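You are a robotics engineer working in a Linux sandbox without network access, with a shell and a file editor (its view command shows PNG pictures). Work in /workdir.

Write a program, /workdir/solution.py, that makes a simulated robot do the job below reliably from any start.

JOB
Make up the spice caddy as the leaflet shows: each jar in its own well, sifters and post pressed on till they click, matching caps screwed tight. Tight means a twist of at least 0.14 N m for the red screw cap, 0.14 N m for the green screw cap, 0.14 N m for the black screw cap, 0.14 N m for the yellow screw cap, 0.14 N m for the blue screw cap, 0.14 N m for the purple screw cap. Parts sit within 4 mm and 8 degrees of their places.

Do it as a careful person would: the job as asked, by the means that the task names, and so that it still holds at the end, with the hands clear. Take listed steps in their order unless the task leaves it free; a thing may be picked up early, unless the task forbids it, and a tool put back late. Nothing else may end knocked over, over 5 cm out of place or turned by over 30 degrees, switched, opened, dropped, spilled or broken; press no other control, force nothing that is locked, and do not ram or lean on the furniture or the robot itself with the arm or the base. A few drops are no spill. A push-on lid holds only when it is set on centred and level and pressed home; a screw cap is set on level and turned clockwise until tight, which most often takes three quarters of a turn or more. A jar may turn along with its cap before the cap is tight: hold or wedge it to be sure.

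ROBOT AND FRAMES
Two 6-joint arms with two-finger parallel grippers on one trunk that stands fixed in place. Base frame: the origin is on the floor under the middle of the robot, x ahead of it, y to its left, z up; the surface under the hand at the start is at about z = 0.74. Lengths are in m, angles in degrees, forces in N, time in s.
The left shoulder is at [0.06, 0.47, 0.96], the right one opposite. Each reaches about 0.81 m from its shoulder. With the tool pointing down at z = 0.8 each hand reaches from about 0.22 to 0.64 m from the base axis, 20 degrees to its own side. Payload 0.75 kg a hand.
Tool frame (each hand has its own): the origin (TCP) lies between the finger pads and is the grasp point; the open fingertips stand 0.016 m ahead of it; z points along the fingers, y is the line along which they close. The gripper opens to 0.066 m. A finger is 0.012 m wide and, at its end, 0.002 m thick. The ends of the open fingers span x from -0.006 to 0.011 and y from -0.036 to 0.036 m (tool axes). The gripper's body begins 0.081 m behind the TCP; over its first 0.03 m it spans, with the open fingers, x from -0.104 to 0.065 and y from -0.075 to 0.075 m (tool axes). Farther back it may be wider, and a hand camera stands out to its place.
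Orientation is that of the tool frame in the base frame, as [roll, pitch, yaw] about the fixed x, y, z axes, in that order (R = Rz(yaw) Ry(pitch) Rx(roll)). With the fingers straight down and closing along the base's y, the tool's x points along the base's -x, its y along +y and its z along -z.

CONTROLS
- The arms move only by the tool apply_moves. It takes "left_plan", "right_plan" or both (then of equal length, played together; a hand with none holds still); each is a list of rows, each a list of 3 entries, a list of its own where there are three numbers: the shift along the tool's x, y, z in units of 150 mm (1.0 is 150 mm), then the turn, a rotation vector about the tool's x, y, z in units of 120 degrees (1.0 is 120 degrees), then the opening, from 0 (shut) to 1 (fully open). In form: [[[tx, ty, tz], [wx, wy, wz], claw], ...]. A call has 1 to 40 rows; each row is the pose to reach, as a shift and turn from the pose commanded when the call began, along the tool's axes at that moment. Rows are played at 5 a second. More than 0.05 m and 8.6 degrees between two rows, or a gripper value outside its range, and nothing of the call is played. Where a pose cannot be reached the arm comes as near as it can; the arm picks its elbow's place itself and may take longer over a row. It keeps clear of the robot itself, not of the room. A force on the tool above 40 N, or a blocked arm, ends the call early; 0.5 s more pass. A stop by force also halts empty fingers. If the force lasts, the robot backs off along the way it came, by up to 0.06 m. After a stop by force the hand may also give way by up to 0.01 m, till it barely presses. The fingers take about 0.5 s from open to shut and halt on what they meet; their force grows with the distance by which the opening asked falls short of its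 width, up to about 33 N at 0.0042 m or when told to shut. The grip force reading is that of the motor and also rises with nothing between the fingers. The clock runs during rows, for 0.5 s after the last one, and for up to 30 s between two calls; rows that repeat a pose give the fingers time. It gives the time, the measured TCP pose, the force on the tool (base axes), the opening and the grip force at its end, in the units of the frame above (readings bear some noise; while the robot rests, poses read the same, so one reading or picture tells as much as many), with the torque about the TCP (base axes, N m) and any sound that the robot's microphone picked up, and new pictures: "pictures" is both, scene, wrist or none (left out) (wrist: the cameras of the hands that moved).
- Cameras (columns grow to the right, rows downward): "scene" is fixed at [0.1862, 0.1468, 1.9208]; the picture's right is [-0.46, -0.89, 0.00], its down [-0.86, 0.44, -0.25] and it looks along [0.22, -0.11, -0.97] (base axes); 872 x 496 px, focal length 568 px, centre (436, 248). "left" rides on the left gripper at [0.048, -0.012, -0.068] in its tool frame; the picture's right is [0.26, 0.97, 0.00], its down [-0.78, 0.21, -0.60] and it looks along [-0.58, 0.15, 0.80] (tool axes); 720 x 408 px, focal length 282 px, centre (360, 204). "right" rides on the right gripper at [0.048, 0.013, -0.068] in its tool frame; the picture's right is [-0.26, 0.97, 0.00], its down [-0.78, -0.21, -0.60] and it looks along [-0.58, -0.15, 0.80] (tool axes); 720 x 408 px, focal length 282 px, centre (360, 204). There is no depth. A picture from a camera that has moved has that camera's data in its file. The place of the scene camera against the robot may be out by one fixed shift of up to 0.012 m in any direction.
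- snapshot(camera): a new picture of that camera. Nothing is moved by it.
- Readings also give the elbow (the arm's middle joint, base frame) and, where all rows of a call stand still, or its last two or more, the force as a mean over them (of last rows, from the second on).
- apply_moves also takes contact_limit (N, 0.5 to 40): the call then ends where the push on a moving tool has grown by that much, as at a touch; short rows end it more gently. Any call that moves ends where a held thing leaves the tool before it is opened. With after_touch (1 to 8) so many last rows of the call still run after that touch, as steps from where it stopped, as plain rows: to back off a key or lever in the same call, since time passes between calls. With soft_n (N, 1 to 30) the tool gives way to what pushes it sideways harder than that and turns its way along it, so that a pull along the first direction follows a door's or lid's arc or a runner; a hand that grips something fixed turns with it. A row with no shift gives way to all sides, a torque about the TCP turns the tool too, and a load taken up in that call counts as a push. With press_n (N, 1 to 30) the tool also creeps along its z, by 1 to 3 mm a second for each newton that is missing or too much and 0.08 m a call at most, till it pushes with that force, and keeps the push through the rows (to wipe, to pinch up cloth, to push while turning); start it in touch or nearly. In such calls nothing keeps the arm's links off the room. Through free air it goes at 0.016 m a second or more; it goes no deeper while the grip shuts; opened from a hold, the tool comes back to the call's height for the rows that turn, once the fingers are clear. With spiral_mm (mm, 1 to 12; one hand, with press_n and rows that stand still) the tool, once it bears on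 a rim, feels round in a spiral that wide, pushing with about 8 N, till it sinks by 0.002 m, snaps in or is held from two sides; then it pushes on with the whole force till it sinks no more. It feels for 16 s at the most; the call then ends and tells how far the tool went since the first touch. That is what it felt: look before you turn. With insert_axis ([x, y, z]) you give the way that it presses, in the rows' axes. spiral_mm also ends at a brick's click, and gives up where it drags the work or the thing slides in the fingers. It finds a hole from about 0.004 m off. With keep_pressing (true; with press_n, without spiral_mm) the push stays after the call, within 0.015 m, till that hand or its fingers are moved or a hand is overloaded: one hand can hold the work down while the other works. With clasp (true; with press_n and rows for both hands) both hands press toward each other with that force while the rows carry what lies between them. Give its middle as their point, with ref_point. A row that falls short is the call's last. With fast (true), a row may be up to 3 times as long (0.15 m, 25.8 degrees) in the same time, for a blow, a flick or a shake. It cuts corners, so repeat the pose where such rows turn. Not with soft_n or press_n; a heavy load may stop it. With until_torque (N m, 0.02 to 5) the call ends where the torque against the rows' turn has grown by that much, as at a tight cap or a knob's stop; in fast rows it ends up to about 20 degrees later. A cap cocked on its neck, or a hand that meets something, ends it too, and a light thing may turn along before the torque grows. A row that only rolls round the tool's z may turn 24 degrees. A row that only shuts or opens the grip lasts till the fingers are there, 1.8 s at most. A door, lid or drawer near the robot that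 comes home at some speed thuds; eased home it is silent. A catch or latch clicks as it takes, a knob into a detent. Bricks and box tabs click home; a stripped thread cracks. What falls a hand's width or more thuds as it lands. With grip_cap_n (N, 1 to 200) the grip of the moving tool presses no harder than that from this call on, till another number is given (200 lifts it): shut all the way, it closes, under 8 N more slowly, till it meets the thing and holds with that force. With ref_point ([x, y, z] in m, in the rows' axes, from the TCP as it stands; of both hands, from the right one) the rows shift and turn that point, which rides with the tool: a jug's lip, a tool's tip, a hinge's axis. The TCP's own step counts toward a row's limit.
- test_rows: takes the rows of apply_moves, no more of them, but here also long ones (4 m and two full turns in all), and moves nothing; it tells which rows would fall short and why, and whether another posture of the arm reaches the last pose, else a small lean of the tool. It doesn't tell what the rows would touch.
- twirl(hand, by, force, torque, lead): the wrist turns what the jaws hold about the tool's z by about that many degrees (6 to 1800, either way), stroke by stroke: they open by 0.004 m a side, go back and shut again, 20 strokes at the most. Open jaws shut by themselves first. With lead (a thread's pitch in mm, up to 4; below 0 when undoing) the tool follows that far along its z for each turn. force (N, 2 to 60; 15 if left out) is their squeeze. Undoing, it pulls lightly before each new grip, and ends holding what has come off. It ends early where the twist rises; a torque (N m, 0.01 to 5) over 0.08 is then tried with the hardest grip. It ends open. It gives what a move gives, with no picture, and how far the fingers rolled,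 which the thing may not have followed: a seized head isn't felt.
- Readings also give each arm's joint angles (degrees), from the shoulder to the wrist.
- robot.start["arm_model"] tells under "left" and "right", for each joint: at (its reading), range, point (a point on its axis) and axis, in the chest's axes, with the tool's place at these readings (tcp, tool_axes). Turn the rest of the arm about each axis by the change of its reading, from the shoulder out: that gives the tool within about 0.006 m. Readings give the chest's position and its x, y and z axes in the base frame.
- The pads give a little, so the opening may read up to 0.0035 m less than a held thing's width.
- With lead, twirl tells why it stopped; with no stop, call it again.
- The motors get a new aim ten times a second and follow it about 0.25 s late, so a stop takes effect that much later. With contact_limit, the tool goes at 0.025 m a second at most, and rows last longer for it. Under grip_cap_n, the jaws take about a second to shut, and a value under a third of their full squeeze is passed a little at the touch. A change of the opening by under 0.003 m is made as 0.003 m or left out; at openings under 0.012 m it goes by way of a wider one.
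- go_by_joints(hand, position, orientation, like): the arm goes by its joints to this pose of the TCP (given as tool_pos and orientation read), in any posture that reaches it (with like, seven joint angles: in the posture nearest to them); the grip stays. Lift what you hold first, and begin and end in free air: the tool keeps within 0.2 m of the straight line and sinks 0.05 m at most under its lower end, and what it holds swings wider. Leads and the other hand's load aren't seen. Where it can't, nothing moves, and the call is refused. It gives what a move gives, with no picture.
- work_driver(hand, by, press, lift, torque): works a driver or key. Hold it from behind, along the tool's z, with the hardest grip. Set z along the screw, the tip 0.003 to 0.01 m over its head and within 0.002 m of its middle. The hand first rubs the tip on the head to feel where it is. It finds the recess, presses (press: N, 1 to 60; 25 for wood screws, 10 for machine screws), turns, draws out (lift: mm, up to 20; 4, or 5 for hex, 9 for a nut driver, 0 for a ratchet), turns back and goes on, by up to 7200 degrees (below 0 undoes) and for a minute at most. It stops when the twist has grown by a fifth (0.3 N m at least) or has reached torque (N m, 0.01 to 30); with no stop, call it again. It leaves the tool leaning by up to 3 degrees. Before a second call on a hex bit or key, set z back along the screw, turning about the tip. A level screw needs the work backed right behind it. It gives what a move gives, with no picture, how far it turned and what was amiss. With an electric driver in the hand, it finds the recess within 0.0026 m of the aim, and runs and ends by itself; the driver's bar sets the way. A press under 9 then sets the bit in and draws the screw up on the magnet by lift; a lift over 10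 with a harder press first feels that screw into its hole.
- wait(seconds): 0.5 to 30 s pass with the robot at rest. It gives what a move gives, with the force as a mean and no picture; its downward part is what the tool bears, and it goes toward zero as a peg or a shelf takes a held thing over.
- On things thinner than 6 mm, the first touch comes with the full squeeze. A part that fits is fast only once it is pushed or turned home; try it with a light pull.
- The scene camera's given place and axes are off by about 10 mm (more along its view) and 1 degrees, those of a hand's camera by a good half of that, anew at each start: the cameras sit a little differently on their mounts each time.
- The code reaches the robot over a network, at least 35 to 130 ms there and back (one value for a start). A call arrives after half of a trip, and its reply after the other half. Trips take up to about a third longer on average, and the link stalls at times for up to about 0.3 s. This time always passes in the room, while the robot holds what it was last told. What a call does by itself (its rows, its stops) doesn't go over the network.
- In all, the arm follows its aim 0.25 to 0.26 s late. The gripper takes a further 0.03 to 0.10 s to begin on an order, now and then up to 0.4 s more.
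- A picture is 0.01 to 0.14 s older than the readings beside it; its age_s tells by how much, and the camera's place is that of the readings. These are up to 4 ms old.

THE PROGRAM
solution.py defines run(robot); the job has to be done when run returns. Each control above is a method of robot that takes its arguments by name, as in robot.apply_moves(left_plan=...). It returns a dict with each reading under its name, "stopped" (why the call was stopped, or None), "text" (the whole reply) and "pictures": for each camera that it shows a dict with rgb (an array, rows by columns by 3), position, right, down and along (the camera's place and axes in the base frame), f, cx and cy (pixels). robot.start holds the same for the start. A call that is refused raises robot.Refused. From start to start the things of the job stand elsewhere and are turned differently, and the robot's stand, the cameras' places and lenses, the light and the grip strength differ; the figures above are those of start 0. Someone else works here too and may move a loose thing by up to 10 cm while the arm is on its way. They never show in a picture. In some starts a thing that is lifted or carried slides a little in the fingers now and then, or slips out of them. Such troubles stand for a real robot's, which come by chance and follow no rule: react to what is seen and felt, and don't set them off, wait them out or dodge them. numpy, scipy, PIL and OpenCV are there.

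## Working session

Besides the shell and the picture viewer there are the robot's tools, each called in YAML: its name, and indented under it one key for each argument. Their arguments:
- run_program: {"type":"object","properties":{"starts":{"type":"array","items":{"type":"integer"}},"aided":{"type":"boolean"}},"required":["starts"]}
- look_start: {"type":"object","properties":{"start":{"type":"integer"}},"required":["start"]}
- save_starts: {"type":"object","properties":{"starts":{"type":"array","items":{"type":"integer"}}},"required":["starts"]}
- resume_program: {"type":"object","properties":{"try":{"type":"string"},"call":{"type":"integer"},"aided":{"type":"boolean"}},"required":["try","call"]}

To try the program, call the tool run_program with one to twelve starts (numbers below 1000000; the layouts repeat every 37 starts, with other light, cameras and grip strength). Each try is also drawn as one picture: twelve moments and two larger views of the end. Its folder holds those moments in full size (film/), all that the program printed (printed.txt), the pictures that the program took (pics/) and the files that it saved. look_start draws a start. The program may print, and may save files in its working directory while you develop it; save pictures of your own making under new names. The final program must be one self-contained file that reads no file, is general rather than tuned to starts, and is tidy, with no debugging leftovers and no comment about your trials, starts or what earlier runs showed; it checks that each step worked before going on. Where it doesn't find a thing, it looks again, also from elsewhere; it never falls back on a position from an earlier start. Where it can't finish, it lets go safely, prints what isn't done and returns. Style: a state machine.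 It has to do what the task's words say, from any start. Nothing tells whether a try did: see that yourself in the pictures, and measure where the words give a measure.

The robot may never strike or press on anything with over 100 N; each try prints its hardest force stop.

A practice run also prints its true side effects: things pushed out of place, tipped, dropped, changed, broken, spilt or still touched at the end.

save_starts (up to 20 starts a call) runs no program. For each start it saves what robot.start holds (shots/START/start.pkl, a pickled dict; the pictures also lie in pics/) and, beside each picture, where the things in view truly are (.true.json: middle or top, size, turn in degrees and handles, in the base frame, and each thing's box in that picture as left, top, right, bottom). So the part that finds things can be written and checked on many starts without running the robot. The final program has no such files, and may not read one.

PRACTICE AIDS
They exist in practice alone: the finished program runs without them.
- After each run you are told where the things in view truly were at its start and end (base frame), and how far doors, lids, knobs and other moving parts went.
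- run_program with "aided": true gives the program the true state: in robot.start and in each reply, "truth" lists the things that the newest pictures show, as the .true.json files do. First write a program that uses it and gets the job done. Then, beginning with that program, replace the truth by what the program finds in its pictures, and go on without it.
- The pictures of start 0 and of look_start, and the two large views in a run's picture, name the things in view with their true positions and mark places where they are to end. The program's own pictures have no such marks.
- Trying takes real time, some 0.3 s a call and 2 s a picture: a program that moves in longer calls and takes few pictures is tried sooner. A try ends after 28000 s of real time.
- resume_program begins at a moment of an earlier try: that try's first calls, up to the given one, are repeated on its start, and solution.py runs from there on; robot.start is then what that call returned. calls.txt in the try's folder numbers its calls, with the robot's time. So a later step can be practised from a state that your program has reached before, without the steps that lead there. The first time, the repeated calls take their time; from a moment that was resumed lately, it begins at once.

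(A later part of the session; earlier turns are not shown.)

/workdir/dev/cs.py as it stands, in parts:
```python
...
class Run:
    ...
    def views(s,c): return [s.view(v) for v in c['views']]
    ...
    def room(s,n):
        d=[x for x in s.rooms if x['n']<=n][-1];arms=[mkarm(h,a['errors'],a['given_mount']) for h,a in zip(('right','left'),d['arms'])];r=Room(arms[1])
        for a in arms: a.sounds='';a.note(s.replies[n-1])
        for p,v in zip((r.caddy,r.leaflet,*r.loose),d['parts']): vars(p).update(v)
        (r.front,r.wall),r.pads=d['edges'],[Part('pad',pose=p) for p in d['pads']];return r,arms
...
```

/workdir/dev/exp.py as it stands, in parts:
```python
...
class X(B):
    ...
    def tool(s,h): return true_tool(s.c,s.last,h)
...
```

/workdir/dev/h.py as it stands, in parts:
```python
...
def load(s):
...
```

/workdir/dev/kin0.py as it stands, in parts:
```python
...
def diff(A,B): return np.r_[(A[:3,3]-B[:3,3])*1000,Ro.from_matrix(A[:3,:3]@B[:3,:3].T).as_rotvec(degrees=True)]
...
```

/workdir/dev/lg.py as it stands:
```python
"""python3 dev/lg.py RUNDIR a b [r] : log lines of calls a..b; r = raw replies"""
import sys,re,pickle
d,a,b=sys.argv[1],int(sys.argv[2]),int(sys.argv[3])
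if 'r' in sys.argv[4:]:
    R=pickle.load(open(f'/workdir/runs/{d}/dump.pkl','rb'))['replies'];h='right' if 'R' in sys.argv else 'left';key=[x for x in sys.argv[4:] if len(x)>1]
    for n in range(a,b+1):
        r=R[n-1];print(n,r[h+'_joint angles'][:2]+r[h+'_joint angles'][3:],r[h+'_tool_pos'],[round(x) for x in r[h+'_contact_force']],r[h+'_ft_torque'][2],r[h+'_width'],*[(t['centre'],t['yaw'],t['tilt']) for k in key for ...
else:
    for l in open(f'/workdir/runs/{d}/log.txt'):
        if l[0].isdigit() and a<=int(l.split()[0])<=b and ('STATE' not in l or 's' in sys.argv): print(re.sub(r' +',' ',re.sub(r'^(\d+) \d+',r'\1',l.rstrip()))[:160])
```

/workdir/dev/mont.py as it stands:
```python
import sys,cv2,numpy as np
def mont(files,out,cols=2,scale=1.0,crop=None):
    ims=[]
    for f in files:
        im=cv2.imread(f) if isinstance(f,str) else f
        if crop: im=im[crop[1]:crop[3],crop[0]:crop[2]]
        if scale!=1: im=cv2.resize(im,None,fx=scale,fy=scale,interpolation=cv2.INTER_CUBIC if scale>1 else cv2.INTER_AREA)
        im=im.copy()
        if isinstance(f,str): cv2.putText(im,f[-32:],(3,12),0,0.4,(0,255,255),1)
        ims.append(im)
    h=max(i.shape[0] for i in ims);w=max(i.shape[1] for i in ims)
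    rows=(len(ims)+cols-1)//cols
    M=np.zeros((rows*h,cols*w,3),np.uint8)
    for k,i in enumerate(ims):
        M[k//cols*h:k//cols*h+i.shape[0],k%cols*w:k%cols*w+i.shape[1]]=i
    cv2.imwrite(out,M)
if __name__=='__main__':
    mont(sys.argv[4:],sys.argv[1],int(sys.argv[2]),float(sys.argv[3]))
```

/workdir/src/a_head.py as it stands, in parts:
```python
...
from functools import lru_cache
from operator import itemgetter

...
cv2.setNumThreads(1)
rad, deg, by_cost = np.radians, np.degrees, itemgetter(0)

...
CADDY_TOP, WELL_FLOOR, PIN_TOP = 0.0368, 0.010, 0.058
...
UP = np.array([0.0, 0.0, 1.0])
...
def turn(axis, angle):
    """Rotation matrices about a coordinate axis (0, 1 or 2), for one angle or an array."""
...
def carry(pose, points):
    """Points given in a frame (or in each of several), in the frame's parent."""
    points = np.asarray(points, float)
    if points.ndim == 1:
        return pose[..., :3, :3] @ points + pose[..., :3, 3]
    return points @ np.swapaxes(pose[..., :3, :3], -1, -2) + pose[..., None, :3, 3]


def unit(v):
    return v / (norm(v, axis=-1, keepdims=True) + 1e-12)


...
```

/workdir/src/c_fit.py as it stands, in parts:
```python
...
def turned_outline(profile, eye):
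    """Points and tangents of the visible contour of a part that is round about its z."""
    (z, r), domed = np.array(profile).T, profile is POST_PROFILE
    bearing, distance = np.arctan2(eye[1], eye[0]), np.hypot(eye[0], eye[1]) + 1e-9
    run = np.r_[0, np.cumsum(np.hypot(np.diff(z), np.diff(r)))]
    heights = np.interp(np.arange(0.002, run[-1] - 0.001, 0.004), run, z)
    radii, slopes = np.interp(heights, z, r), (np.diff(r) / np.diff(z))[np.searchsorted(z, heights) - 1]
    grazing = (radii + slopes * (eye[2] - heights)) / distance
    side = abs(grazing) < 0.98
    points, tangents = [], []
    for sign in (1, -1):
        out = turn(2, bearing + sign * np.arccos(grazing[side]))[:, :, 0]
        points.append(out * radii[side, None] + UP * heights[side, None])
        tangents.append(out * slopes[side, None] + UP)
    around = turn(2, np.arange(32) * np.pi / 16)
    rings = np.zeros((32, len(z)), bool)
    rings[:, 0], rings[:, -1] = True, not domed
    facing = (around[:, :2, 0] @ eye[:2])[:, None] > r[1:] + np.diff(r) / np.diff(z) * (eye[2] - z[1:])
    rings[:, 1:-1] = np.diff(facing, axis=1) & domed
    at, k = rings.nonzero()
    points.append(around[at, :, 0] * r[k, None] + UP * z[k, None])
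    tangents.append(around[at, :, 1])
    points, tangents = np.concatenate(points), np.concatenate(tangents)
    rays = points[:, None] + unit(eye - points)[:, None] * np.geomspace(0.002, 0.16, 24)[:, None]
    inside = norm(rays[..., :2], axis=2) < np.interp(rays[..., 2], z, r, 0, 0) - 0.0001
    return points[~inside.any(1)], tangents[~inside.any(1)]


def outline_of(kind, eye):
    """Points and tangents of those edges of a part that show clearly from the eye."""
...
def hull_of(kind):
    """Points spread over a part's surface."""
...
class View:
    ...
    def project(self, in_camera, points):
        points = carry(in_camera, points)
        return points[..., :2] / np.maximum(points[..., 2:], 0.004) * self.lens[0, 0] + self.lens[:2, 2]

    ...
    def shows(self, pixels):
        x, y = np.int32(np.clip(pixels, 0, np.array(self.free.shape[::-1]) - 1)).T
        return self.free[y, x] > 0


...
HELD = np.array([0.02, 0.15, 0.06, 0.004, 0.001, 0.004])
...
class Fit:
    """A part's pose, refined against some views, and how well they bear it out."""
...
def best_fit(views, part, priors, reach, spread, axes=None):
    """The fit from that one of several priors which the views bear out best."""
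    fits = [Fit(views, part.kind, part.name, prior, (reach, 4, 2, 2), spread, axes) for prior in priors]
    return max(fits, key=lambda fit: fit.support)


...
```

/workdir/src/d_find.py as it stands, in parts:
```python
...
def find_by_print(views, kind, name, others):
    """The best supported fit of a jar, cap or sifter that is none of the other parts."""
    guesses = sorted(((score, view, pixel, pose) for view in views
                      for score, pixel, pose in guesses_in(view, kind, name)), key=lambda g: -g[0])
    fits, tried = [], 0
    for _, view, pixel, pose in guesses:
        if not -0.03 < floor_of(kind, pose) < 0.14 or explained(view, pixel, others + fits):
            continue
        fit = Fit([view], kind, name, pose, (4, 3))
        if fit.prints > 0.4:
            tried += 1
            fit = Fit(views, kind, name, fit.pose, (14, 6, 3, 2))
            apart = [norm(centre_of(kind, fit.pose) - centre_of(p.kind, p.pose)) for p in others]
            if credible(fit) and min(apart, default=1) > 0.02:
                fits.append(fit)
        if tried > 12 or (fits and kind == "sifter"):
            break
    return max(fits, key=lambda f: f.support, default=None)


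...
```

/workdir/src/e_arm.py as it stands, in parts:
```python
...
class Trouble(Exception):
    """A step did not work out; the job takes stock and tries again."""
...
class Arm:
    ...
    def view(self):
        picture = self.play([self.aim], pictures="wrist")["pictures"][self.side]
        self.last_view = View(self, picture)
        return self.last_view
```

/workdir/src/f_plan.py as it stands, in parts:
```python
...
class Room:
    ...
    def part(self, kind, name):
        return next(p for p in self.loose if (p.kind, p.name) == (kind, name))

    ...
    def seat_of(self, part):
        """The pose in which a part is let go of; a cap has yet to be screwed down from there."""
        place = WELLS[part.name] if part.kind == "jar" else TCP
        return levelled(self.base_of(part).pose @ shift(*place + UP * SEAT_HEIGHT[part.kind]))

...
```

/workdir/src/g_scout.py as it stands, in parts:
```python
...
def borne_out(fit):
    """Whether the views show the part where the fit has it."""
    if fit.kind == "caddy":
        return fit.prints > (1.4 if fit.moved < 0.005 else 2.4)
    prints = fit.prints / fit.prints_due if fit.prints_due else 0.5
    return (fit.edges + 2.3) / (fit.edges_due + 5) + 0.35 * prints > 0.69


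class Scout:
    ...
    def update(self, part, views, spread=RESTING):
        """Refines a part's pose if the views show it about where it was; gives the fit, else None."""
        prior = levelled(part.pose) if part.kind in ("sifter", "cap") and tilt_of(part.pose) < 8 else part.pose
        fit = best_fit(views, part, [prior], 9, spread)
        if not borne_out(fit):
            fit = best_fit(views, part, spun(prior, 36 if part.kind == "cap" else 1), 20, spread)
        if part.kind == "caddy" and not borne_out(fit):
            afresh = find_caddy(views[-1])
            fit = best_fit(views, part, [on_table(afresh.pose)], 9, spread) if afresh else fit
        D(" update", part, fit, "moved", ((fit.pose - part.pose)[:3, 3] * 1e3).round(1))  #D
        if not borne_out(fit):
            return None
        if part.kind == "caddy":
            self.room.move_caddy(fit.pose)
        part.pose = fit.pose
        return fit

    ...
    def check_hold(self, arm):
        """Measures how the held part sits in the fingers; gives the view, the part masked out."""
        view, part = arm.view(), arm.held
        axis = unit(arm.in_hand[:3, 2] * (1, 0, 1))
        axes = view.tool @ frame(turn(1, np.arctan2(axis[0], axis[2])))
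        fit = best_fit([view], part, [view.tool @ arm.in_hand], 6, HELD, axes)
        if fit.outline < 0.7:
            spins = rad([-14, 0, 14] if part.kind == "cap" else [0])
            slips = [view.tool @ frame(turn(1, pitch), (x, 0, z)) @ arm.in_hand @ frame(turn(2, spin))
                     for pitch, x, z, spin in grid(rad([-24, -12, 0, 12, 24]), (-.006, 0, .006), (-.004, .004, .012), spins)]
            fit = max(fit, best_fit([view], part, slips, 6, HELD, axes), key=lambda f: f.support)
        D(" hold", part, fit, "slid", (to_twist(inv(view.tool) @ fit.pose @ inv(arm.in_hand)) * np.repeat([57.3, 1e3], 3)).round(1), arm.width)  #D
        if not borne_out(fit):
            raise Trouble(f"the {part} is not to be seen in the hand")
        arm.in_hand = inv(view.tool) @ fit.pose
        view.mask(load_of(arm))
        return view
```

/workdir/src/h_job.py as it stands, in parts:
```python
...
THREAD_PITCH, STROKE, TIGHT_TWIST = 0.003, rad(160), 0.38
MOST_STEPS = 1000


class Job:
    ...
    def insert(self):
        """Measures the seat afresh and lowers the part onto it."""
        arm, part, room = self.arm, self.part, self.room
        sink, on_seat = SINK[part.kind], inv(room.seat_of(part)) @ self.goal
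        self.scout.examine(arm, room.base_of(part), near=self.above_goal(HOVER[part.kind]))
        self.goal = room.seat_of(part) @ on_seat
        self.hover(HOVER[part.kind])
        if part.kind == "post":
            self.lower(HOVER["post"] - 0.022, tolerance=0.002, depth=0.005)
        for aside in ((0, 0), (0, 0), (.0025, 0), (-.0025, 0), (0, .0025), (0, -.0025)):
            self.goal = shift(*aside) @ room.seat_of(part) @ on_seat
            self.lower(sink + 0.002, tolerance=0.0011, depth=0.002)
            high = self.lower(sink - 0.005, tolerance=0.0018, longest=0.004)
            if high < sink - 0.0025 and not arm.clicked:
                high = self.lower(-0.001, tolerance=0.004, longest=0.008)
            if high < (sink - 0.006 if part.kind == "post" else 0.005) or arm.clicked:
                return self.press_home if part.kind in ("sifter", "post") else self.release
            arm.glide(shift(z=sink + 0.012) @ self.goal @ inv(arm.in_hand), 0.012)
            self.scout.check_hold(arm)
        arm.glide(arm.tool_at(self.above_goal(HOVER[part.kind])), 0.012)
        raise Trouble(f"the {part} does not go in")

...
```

View /workdir/v/q.png

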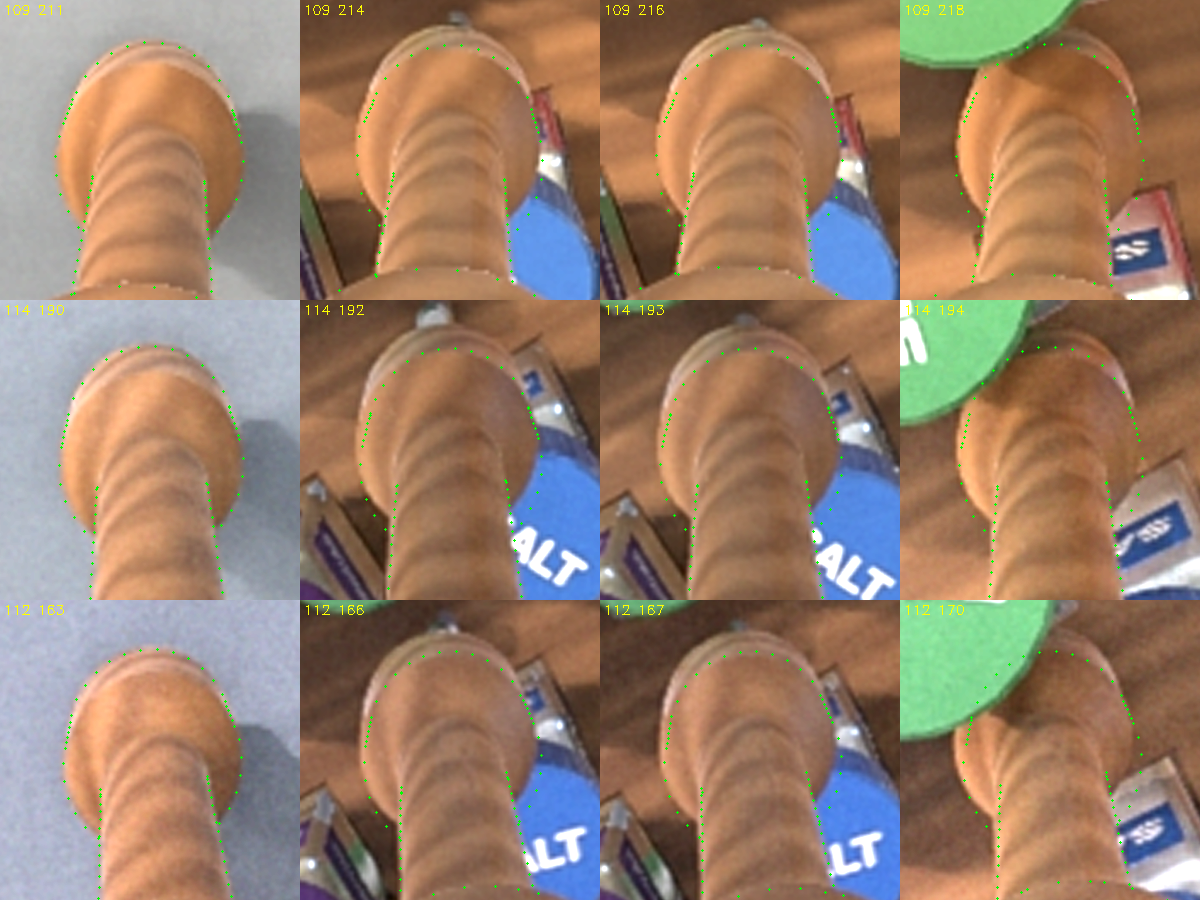

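```bash
cd /workdir && cat > dev/r7.py <<'EOF'
exec(open('/workdir/dev/cs.py').read())
ims=[]
for s in (108,109,112,114):
    R=Run(f'019_start{s}')
    for n in range(len(R.replies)-1,len(R.replies)-90,-1):
        t={x['name']:x for x in R.replies[n].get('truth') or []}
        p=[x for k,x in t.items() if 'post' in k]
        if p: print(s,n,p[0],[x['centre'] for k,x in t.items() if 'caddy' in k]);break
    c=[c for c in R.cases if c['kind']=='caddy'][-1]
    for v in R.views(c)[:3]:
        C=inv(v.camera)@c['pose'];cc=v.project(C,[UP*.05])[0];k=5;size=300
        A=np.array([[k,0,size/2-k*cc[0]],[0,k,size/2-k*cc[1]]]);im=cv2.warpAffine(v.rgb[...,::-1],A,(size,size),flags=cv2.INTER_CUBIC)
        im=np.uint8(np.clip(im*(230/max(60,np.percentile(im,97))),0,255))
        for p in v.project(C,[UP*PIN_TOP,UP*CADDY_TOP])@A[:,:2].T+A[:,2]: cv2.circle(im,(round(p[0]),round(p[1])),2,(0,255,0),-1)
        ims.append(im)
mont(ims,'v/q.png',4)
EOF
python3 dev/r7.py; grep -h -A12 '"name": "[a-z ]*post' shots/*/pics/*.true.json | tr -d ' \n' | cut -c1-400
```

```text
(no output)
```

View /workdir/v/q.png

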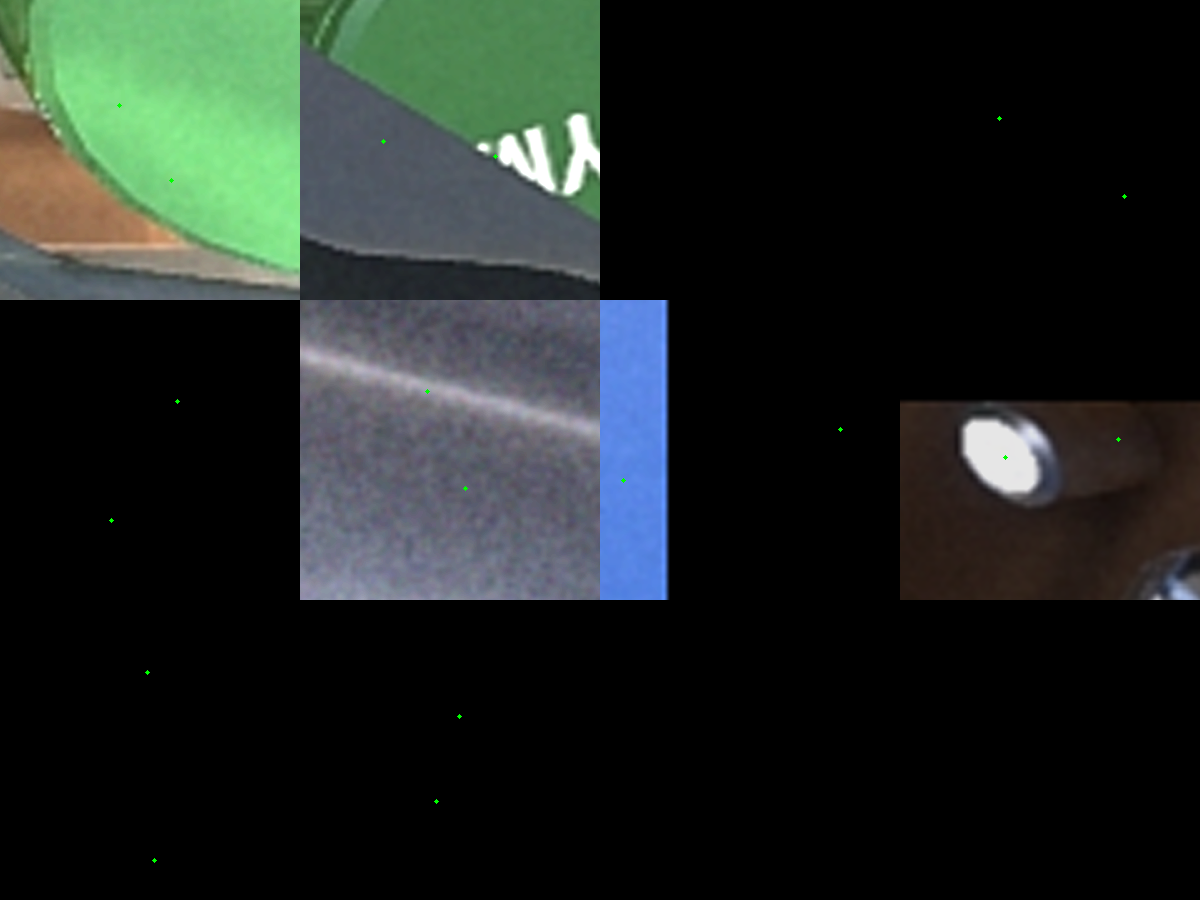

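```bash
cd /workdir && cat > dev/r8.py <<'EOF'
exec(open('/workdir/dev/cs.py').read())
ims=[];cand=[]
for s in (108,109,112,114):
    R=Run(f'019_start{s}')
    for i,c in enumerate(R.cases):
        if c['kind']!='post' or len(c['priors'])>1: continue
        for v in R.views(c):
            C=inv(v.camera)@c['pose'];eye=inv(C)[:3,3]
            if v.shows(v.project(C,hull_of('post')[:36])).all(): cand.append((abs(unit(eye)[2])+norm(eye)*3,s,i,v,c))
cand.sort(key=lambda x:x[0])
for _,s,i,v,c in cand[:6]:
    pose=Fit([v],'post','',c['pose'],(4,2,2)).pose
    C=inv(v.camera)@pose;cc=v.project(C,[UP*.018])[0];size=400;k=size/.062/282*carry(C,UP*.018)[2]
    A=np.array([[k,0,size/2-k*cc[0]],[0,k,size/2-k*cc[1]]]);im=cv2.warpAffine(v.rgb[...,::-1],A,(size,size),flags=cv2.INTER_CUBIC)
    im=np.uint8(np.clip(im*(230/max(60,np.percentile(im,97))),0,255))
    for p in v.project(C,outline_of('post',inv(C)[:3,3])[0])@A[:,:2].T+A[:,2]: cv2.circle(im,(round(p[0]),round(p[1])),1,(0,255,0),-1)
    cv2.putText(im,f'{s} {i} {inv(C)[:3,3].round(2)}',(3,14),0,.45,(0,255,255));ims.append(im)
mont(ims,'v/q.png',3)
EOF
python3 dev/r8.py; python3 - <<'EOF'
import glob,json
for f in glob.glob('/workdir/shots/*/pics/*.true.json'):
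    j=json.load(open(f));j=j if isinstance(j,list) else j.get('things',j)
    p=[t for t in j if 'post' in str(t)]
    if p: print(p);break
EOF
```

```text
(no output)
```

View /workdir/v/q.png

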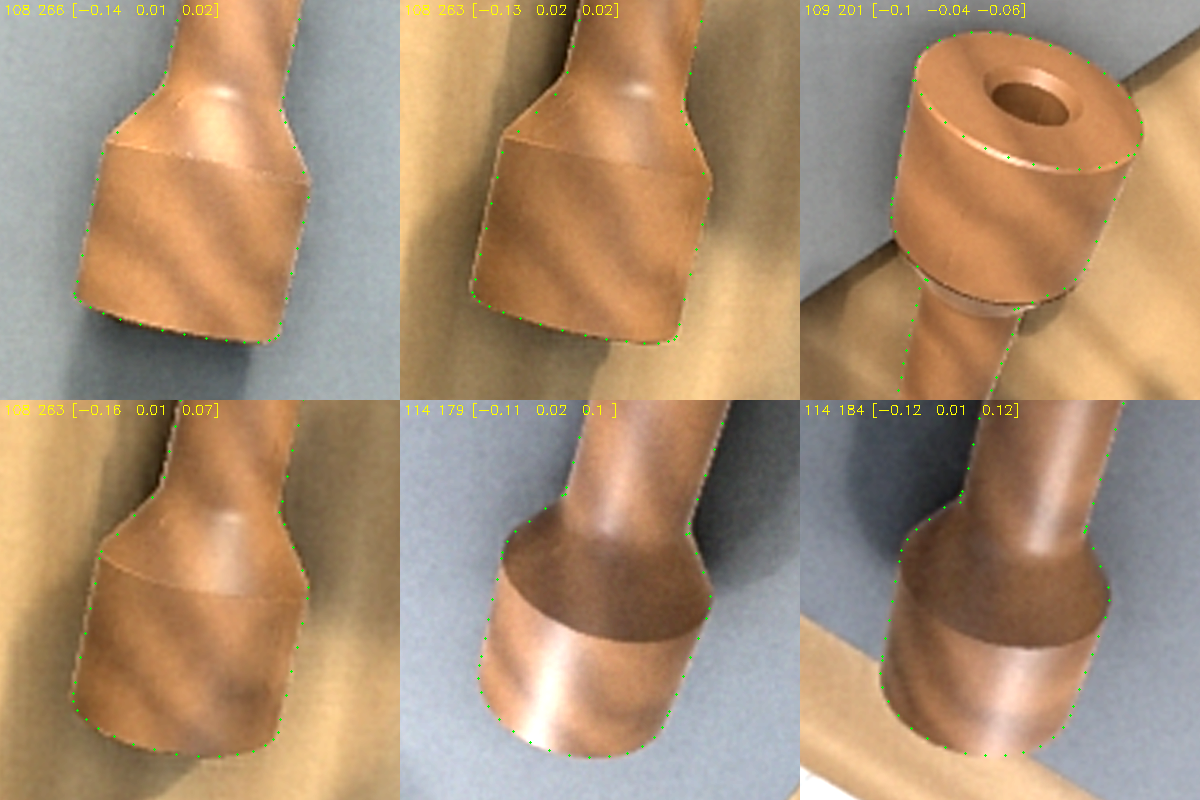

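```bash
cd /workdir && python3 - <<'EOF'
from dev.ed import *
sub('c',"""    rings[:, 1:-1] = np.diff(facing, axis=1) & domed
""","""    rings[:, 1:-1] = np.diff(facing, axis=1) & domed
    rings[:, 1] |= domed and distance < 0.4 * eye[2]
""")
EOF
cat > dev/r3.py <<'EOF'
exec(open('/workdir/dev/cs.py').read())
for s in range(107,115):
    R=Run(f'019_start{s}');H=None;k=0
    for i,c in enumerate(R.cases):
        if c['kind']!='post' or c['axes'] is None or len(c['priors'])>1: continue
        v=R.views(c)[-1];h=inv(v.tool)@c['priors'][0]
        if H is None and h[2,2]>-.95: continue
        o=[]
        for reach in ((6,4,2,2),(2,2,2)):
            f=Fit([v],'post','',v.tool@(h if H is None else H),reach,HELD,c['axes']);h=inv(v.tool)@f.pose
            if H is None: H=h
            o+=[(carry(h-H,UP*.13)*1e3).round(1),((h-H)[:2,3]*1e3).round(1),'o %.2f |'%f.outline]
        print(s,i,*o)
EOF
python3 dev/r3.py
```

```text
107 210 [0. 0. 0.] [0. 0.] o 0.78 | [ 0.1 -0.  -0.1] [-0.  0.] o 0.80 |
107 214 [ 0.2 -0.5 -0.2] [-1.8  1.1] o 0.57 | [ 0.2 -0.6 -0.2] [-0.   0.2] o 0.61 |
107 215 [ 0.3 -0.5 -0.3] [-0.7  0.8] o 0.57 | [-0.1 -0.3 -0. ] [0.1 0.3] o 0.61 |
107 216 [ 0.6 -0.2 -0.7] [ 0.5 -0.5] o 0.60 | [ 0.6 -0.2 -0.7] [ 0.3 -0.5] o 0.61 |
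108 273 [0. 0. 0.] [0. 0.] o 0.82 | [ 0.  0. -0.] [0. 0.] o 0.82 |
108 277 [-0.1  0.1 -0. ] [-0.8  0.7] o 0.63 | [-0.2  0.1  0.1] [-0.3  0.5] o 0.65 |
109 211 [0. 0. 0.] [0. 0.] o 0.82 | [-0. -0. -0.] [0. 0.] o 0.82 |
109 214 [ 0.1 -0.3  0.1] [-0.6  0.5] o 0.43 | [ 0.  -0.3  0.2] [-0.6 -0. ] o 0.56 |
109 216 [ 0.3 -0.4 -0.1] [-0.8  0.1] o 0.41 | [-0.  -0.2  0.2] [-0.6 -0.2] o 0.57 |
109 218 [ 0.4 -0.3 -0.3] [-0.  -0.8] o 0.52 | [ 0.4 -0.4 -0.3] [-1.  -0.2] o 0.54 |
109 220 [-0.  -0.3 -0. ] [-0.7  0.6] o 0.49 | [-0.  -0.3 -0. ] [-0.4  0.3] o 0.50 |
110 176 [0. 0. 0.] [0. 0.] o 0.71 | [ 0.  -0.  -0.1] [0. 0.] o 0.71 |
110 181 [ 2.9  1.1 -3.5] [-0.2 -0.7] o 0.39 | [ 1.4  0.6 -1.9] [-0.6  0.3] o 0.43 |
110 183 [ 3.9 -0.4 -4.3] [-1.   0.4] o 0.49 | [-0.  -0.4 -0.2] [-1.5  0.4] o 0.50 |
110 185 [ 1.   0.2 -1.4] [-0.3 -0. ] o 0.52 | [ 0.8  0.2 -1.3] [-0.1 -0.1] o 0.56 |
111 187 [0. 0. 0.] [0. 0.] o 0.80 | [-0.1 -0.   0.1] [-0.  0.] o 0.79 |
111 191 [ 0.5 -0.2 -0.2] [-0.3  1.2] o 0.54 | [ 0.4 -0.2 -0.2] [-0.2  1. ] o 0.56 |
111 193 [ 0.7 -0.2 -0.4] [0.1 0.9] o 0.53 | [ 0.8 -0.4 -0.6] [0.1 0.6] o 0.51 |
111 195 [0.  0.4 0.4] [0.7 3. ] o 0.50 | [0.2 0.3 0.1] [0.2 2.9] o 0.51 |
112 163 [0. 0. 0.] [0. 0.] o 0.74 | [ 0.1 -0.1 -0.1] [0. 0.] o 0.75 |
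112 166 [ 0.6 -0.9 -0.7] [-1.9 -1.3] o 0.48 | [-0.2  0.1  0.7] [-0.6 -1.9] o 0.63 |
112 167 [ 0.5 -0.6 -0.4] [-2.7 -0.8] o 0.52 | [-0.4  0.1  0.8] [-0.7 -1.8] o 0.56 |
112 168 [ 0.5 -0.9 -0.3] [-2.4 -0.9] o 0.54 | [-0.4 -0.   1. ] [-0.9 -1.6] o 0.56 |
112 170 [ 0.4 -0.6 -0.5] [-3.6  0.9] o 0.47 | [ 0.2 -0.2 -0.1] [-2.3 -0.3] o 0.40 |
112 172 [ 0.5  0.2 -0.6] [-1.9 -2.1] o 0.46 | [ 0.1  0.3 -0. ] [-1.9 -1.3] o 0.39 |
113 221 [0. 0. 0.] [0. 0.] o 0.75 | [-0.1  0.   0.2] [-0.  0.] o 0.74 |
113 226 [-0.8  0.4  1.3] [-0.7 -0. ] o 0.48 | [-0.8  0.5  1.3] [-0.5  0.1] o 0.53 |
113 228 [-0.5  0.4  0.8] [-1.8  0.6] o 0.42 | [-0.9  0.6  1.4] [-0.3 -0.1] o 0.53 |
113 230 [ 0.2  0.1 -0.4] [-1.1  2.6] o 0.50 | [-0.3  0.2  0.1] [-1.5  1.7] o 0.45 |
114 190 [0. 0. 0.] [0. 0.] o 0.83 | [ 0.1 -0.  -0.1] [ 0. -0.] o 0.87 |
114 192 [0.1 0.  0.2] [-0.1  0.7] o 0.57 | [0.1 0.  0.3] [0.3 0.2] o 0.60 |
114 193 [ 0.2 -0.1  0.2] [-0.6  0.7] o 0.55 | [-0.1  0.   0.3] [0.5 0.1] o 0.63 |
114 194 [0.  0.4 0.1] [ 2.1 -0.7] o 0.54 | [0.1 0.4 0. ] [ 1.9 -0.7] o 0.57 |
114 196 [ 0.2  0.3 -0.2] [ 1.7 -1. ] o 0.60 | [0.  0.2 0.1] [ 1.7 -0.5] o 0.55 |
```

```bash
cd /workdir && grep -n "rings\[:, 1\]" src/c_fit.py; python3 - <<'EOF'
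from dev.ed import *
sub('c',"(reach, 4, 2, 2), spread, axes)","(reach, min(reach, 4), 2, 2), spread, axes)")
sub('g',"""        fit = best_fit([view], part, [view.tool @ arm.in_hand], 6, HELD, axes)
""","""        fit = best_fit([view], part, [view.tool @ arm.in_hand], 6, HELD, axes)
        if part.kind == "post":
            fit = max(fit, best_fit([view], part, [view.tool @ arm.in_hand], 2, HELD, axes), key=by_support)
""")
sub('g',"""            fit = max(fit, best_fit([view], part, slips, 6, HELD, axes), key=lambda f: f.support)
""","""            slipped = best_fit([view], part, slips, 6, HELD, axes)
            fit = slipped if slipped.support > fit.support + 0.2 else fit
""")
sub('g',"""    prints = fit.prints / fit.prints_due if fit.prints_due else 0.5
""","""    prints = fit.prints / fit.prints_due if fit.prints_due else 0.5
""")
sub('g',"""        if not borne_out(fit):
            raise Trouble(f"the {part} is not to be seen in the hand")""","""        if not (fit.outline > 0.3 if part.kind == "post" else borne_out(fit)):
            raise Trouble(f"the {part} is not to be seen in the hand")""")
sub('a',"rad, deg, by_cost = np.radians, np.degrees, itemgetter(0)","rad, deg, by_cost, by_support = np.radians, np.degrees, itemgetter(0), attrgetter(\"support\")")
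sub('a',"from operator import itemgetter","from operator import attrgetter, itemgetter")
sub('c',"key=lambda fit: fit.support","key=by_support")
sub('d',"key=lambda f: f.support","key=by_support")
sub('d',"key=lambda fit: fit.support","key=by_support")
sub('h',"""        for aside in ((0, 0), (0, 0), (.0025, 0), (-.0025, 0), (0, .0025), (0, -.0025)):
""","""        for aside in PECKS:
""")
sub('h',"""            if high < (sink - 0.006 if part.kind == "post" else 0.005) or arm.clicked:""","""            if high < 0.005 or arm.clicked:""")
sub('h',"""        if part.kind == "post":
            return self.tamp""","""        if part.kind == "post":
            part.pose = self.room.seat_of(part)
            return self.tamp""")
sub('h',"MOST_STEPS = 1000\n","PECKS = np.r_[np.zeros((2, 2)), 0.0026 * turn(2, rad([0, 180, 60, 240, 120, 300]))[:, :2, 0]]\nMOST_STEPS = 1000\n")
EOF
python3 dev/lg.py 019_start108 195 300 s | cut -c1-150
```

```text
64:    rings[:, 1] |= domed and distance < 0.4 * eye[2]
201 creep 44.2/1.3 23.4/0.8 8.9/0.7 1.1/2.0 1.3/1.2 0.6/1.3 -0.4/1.0 [-2. 0. 1.]
202 grip 0.045
203 STATE deliver mustard jar left
204 hold mustard jar p0.0/0.0 o0.50/13 w0 [0.4843 0.2394 0.8101] t14.3 err[ 3 -2 -15] tt0 #20 slid [ -0.2 -13.4 -0.4 -1.9 -0.6 15.4] 0.045
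204 STATE insert mustard jar left
208 update caddy p6.0/7.0 o0.00/0 w2 [0.4357 0.1653 0.7584] t0.4 err[3 3 0] tt0 #21 moved [ 1.3 -0.4 -0.8]
210 hold mustard jar p0.0/0.0 o0.57/12 w0 [0.5009 0.2434 0.8523] t24.1 err[ 21 2 -10] tt14 #23 slid [ -0.1 -23.8 -0.5 -0.9 -0.6 -4.1] 0.0448
212 hold mustard jar p0.0/0.0 o0.55/15 w0 [0.4619 0.2463 0.8471] t33.7 err[ -8 3 -13] tt38 #25 slid [ 0.7 33.6 -0.4 3. 0.9 4. ] 0.0448
214 hold mustard jar p0.0/0.0 o0.61/13 w0 [0.5017 0.2463 0.8444] t24.6 err[ 22 3 -17] tt6 #27 slid [ -0. -25.1 -0.3 -5.4 0.9 1.7] 0.0448
225 creep 10.7/3.2 7.6/1.7 4.1/0.7 2.4/1.4 0.3/1.7 0.2/1.5 0.2/1.4 0.2/1.3 -0.2/1.7 -0.8/2.1 -0.7/1.5 [-7. 3. -2.]
227 creep 4.7/2.7 1.0/0.8 [-6. 4. -2.]
233 creep 14.9/1.2 6.8/0.9 5.7/0.2 5.5/0.9 5.4/1.8 5.3/1.9 [ 3. 0. 13.]
233 STATE release mustard jar left
237 STATE check mustard jar left
241 update mustard jar p0.0/1.0 o0.14/19 w0 [0.4868 0.2449 0.8135] t1.0 err[-27 13 16] tt90 #29 moved [1.5 1.1 7.7]
243 update mustard jar p0.0/2.0 o0.14/19 w0 [0.4868 0.2449 0.8135] t1.0 err[-27 13 16] tt90 #31 moved [1.5 1.1 7.7]
245 update mustard jar p0.0/3.0 o0.14/19 w0 [0.4868 0.2449 0.8135] t1.0 err[-27 13 16] tt90 #33 moved [1.5 1.1 7.7]
249 update caddy p6.0/9.0 o0.00/0 w2 [0.4359 0.1654 0.7585] t0.2 err[3 3 0] tt0 #34 moved [0.3 0.1 0.1]
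253 update mustard jar p0.0/0.0 o0.15/50 w0 [0.4865 0.2406 0.8035] t2.4 err[-28 9 6] tt90 #36 moved [ 3.1 -4.1 -2.6]
255 update mustard jar p0.0/0.0 o0.25/119 w0 [0.4863 0.2439 0.805 ] t2.1 err[-28 12 7] tt90 #38 moved [ 2.6 2.1 -1.1]
257 update mustard jar p0.0/0.0 o0.18/144 w0 [0.4848 0.2448 0.8069] t3.4 err[-29 13 9] tt90 #40 moved [1.1 4.5 0.9]
257 TROUBLE mustard jar the mustard jar is not where it was
257 STATE recover mustard jar left
259 STATE choose mustard jar left
259 STATE search mustard jar left
267 found mustard jar p4.3/5.0 o0.86/148 w4 [0.5164 0.2359 0.7978] t90.3 err[2 4 0] tt90 #-1
267 STATE choose mustard jar left
267 STATE plan onion jar left
267 plans onion jar [(12.4, 'left', 135, False)]
267 STATE approach onion jar left
267 route margin 0.0008 True 15 [0.044 0.016] [[0.56, 0.25, 0.9], [0.43, 0.63, 0.84]]
271 update onion jar p1.8/2.0 o0.71/46 w2 [0.4162 0.6476 0.7614] t89.1 err[ 1 3 -1] tt90 #41 moved [-0.6 0.1 -1.2]
272 STATE take onion jar left
279 creep 44.5/3.0 24.2/1.2 9.4/2.2 5.8/1.0 2.0/1.4 1.1/1.1 0.1/1.1 [-1. -0. 2.]
280 grip 0.043
281 STATE deliver onion jar left
282 hold onion jar p0.0/0.0 o0.00/0 w0 [0.4155 0.6471 0.7826] t89.5 err[ 1 2 -1] tt90 #42 slid [-0. -0. -0. 0. 0. -0.] 0.043
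282 TROUBLE onion jar the onion jar is not to be seen in the hand
282 STATE recover onion jar left
284 STATE deliver onion jar left
285 hold onion jar p0.0/0.0 o0.00/0 w0 [0.4128 0.6371 0.8011] t92.4 err[ 1 2 -1] tt93 #44 slid [-0. -0. -0. -0. 0. -0.] 0.043
285 TROUBLE onion jar the onion jar is not to be seen in the hand
285 STATE recover onion jar left
287 STATE deliver onion jar left
288 hold onion jar p0.0/0.0 o0.00/0 w0 [0.4119 0.6278 0.8215] t95.1 err[ 1 3 -1] tt96 #46 slid [ 0. -0. 0. 0. 0. 0.] 0.043
288 TROUBLE onion jar the onion jar is not to be seen in the hand
288 STATE recover onion jar left
290 STATE abandon onion jar left
```

```bash
cd /workdir && python3 dev/lg.py 019_start108 150 201 s | cut -c1-150; cat > dev/q11.py <<'EOF'
"""python3 dev/q11.py RUN:CASE ... : whole pictures with outline + hull"""
exec(open('/workdir/dev/cs.py').read())
ims=[];RR={}
for a in sys.argv[1:]:
    d,i=a.split(':');d=glob.glob(f'/workdir/runs/*start{d}')[-1].split('/')[-1] if '_' not in d else d
    if d not in RR: RR[d]=Run(d)
    R=RR[d];c=R.cases[int(i)];v=R.views(c)[-1];C=inv(v.camera)@c['pose']
    im=np.ascontiguousarray(np.uint8(255*(v.rgb[...,::-1]/255.)**.8))
    for p in v.project(C,hull_of(c['kind'])): cv2.circle(im,(round(p[0]),round(p[1])),2,(0,0,255),-1)
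    if c['kind']!='caddy':
        for p in v.project(C,outline_of(c['kind'],inv(C)[:3,3])[0]): cv2.circle(im,(round(p[0]),round(p[1])),2,(0,255,0),-1)
    im=cv2.resize(im,(600,340),interpolation=cv2.INTER_AREA);cv2.putText(im,a,(3,14),0,.5,(0,255,255));ims.append(im)
cv2.imwrite('v/q.png',np.vstack([np.hstack((ims+[ims[0]*0])[k:k+2]) for k in range(0,len(ims),2)]))
EOF
python3 dev/q11.py 108:20 108:23 108:42 108:10
```

```text
151 update mustard jar p0.0/0.0 o0.65/66 w2 [0.442 0.5211 0.8016] t1.5 err[2 3 0] tt0 #10 moved [ 3.8 0.9 -0.4]
152 STATE take mustard jar left
157 creep 40.8/1.5 20.5/1.1 7.3/0.8 2.7/0.8 -1.1/0.8 [-1. 0. 2.]
158 grip 0.043
159 STATE deliver mustard jar left
160 hold mustard jar p1.0/1.0 o0.88/36 w1 [0.4423 0.5212 0.8259] t1.0 err[ 2 3 -1] tt0 #11 slid [ 0.1 1.7 1.3 -1.3 0.2 -1.3] 0.043
160 STATE insert mustard jar left
165 update caddy p4.5/4.5 o0.00/0 w2 [0.4343 0.1655 0.7592] t0.3 err[3 3 1] tt0 #12 moved [-0.2 0.3 0.8]
167 hold mustard jar p1.0/1.0 o0.69/39 w1 [0.4806 0.2457 0.8427] t1.6 err[4 4 0] tt1 #13 slid [-1. 1.5 -1.3 -0.6 -0.2 4.5] 0.043
169 hold mustard jar p1.0/1.0 o0.71/37 w1 [0.4802 0.2444 0.8448] t0.5 err[3 3 0] tt1 #15 slid [ 0.4 -0. -0.1 -0.1 0.2 0.2] 0.043
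173 creep 7.1/0.6 3.6/1.2 2.3/0.8 -0.0/0.6 [-5. 2. -0.]
175 creep 2.2/0.3 -0.1/0.7 [ 1. -1. 1.]
179 creep 15.1/0.1 6.8/0.4 3.0/0.8 0.4/0.4 [ 0. 0. -0.]
179 STATE release mustard jar left
183 STATE check mustard jar left
187 update mustard jar p0.0/0.0 o0.55/28 w1 [0.483 0.2419 0.8007] t5.1 err[ 4 1 -1] tt0 #16 moved [ 2.4 -7.3 -1.6]
189 update mustard jar p0.0/0.0 o0.59/78 w2 [0.4861 0.2451 0.8005] t5.7 err[ 7 4 -1] tt0 #17 moved [ 6.3 7. -0.1]
189 check mustard jar aside 10.0 high -2.4 tilt 5.7 False
189 STATE plan mustard jar left
189 plans mustard jar [(0.2, 'left', 0, True)]
189 STATE approach mustard jar left
193 update mustard jar p0.0/1.0 o0.62/19 w1 [0.4858 0.2448 0.8023] t5.8 err[7 4 0] tt0 #18 moved [-0.2 -0.5 1.8]
194 STATE take mustard jar left
201 creep 44.2/1.3 23.4/0.8 8.9/0.7 1.1/2.0 1.3/1.2 0.6/1.3 -0.4/1.0 [-2. 0. 1.]
```

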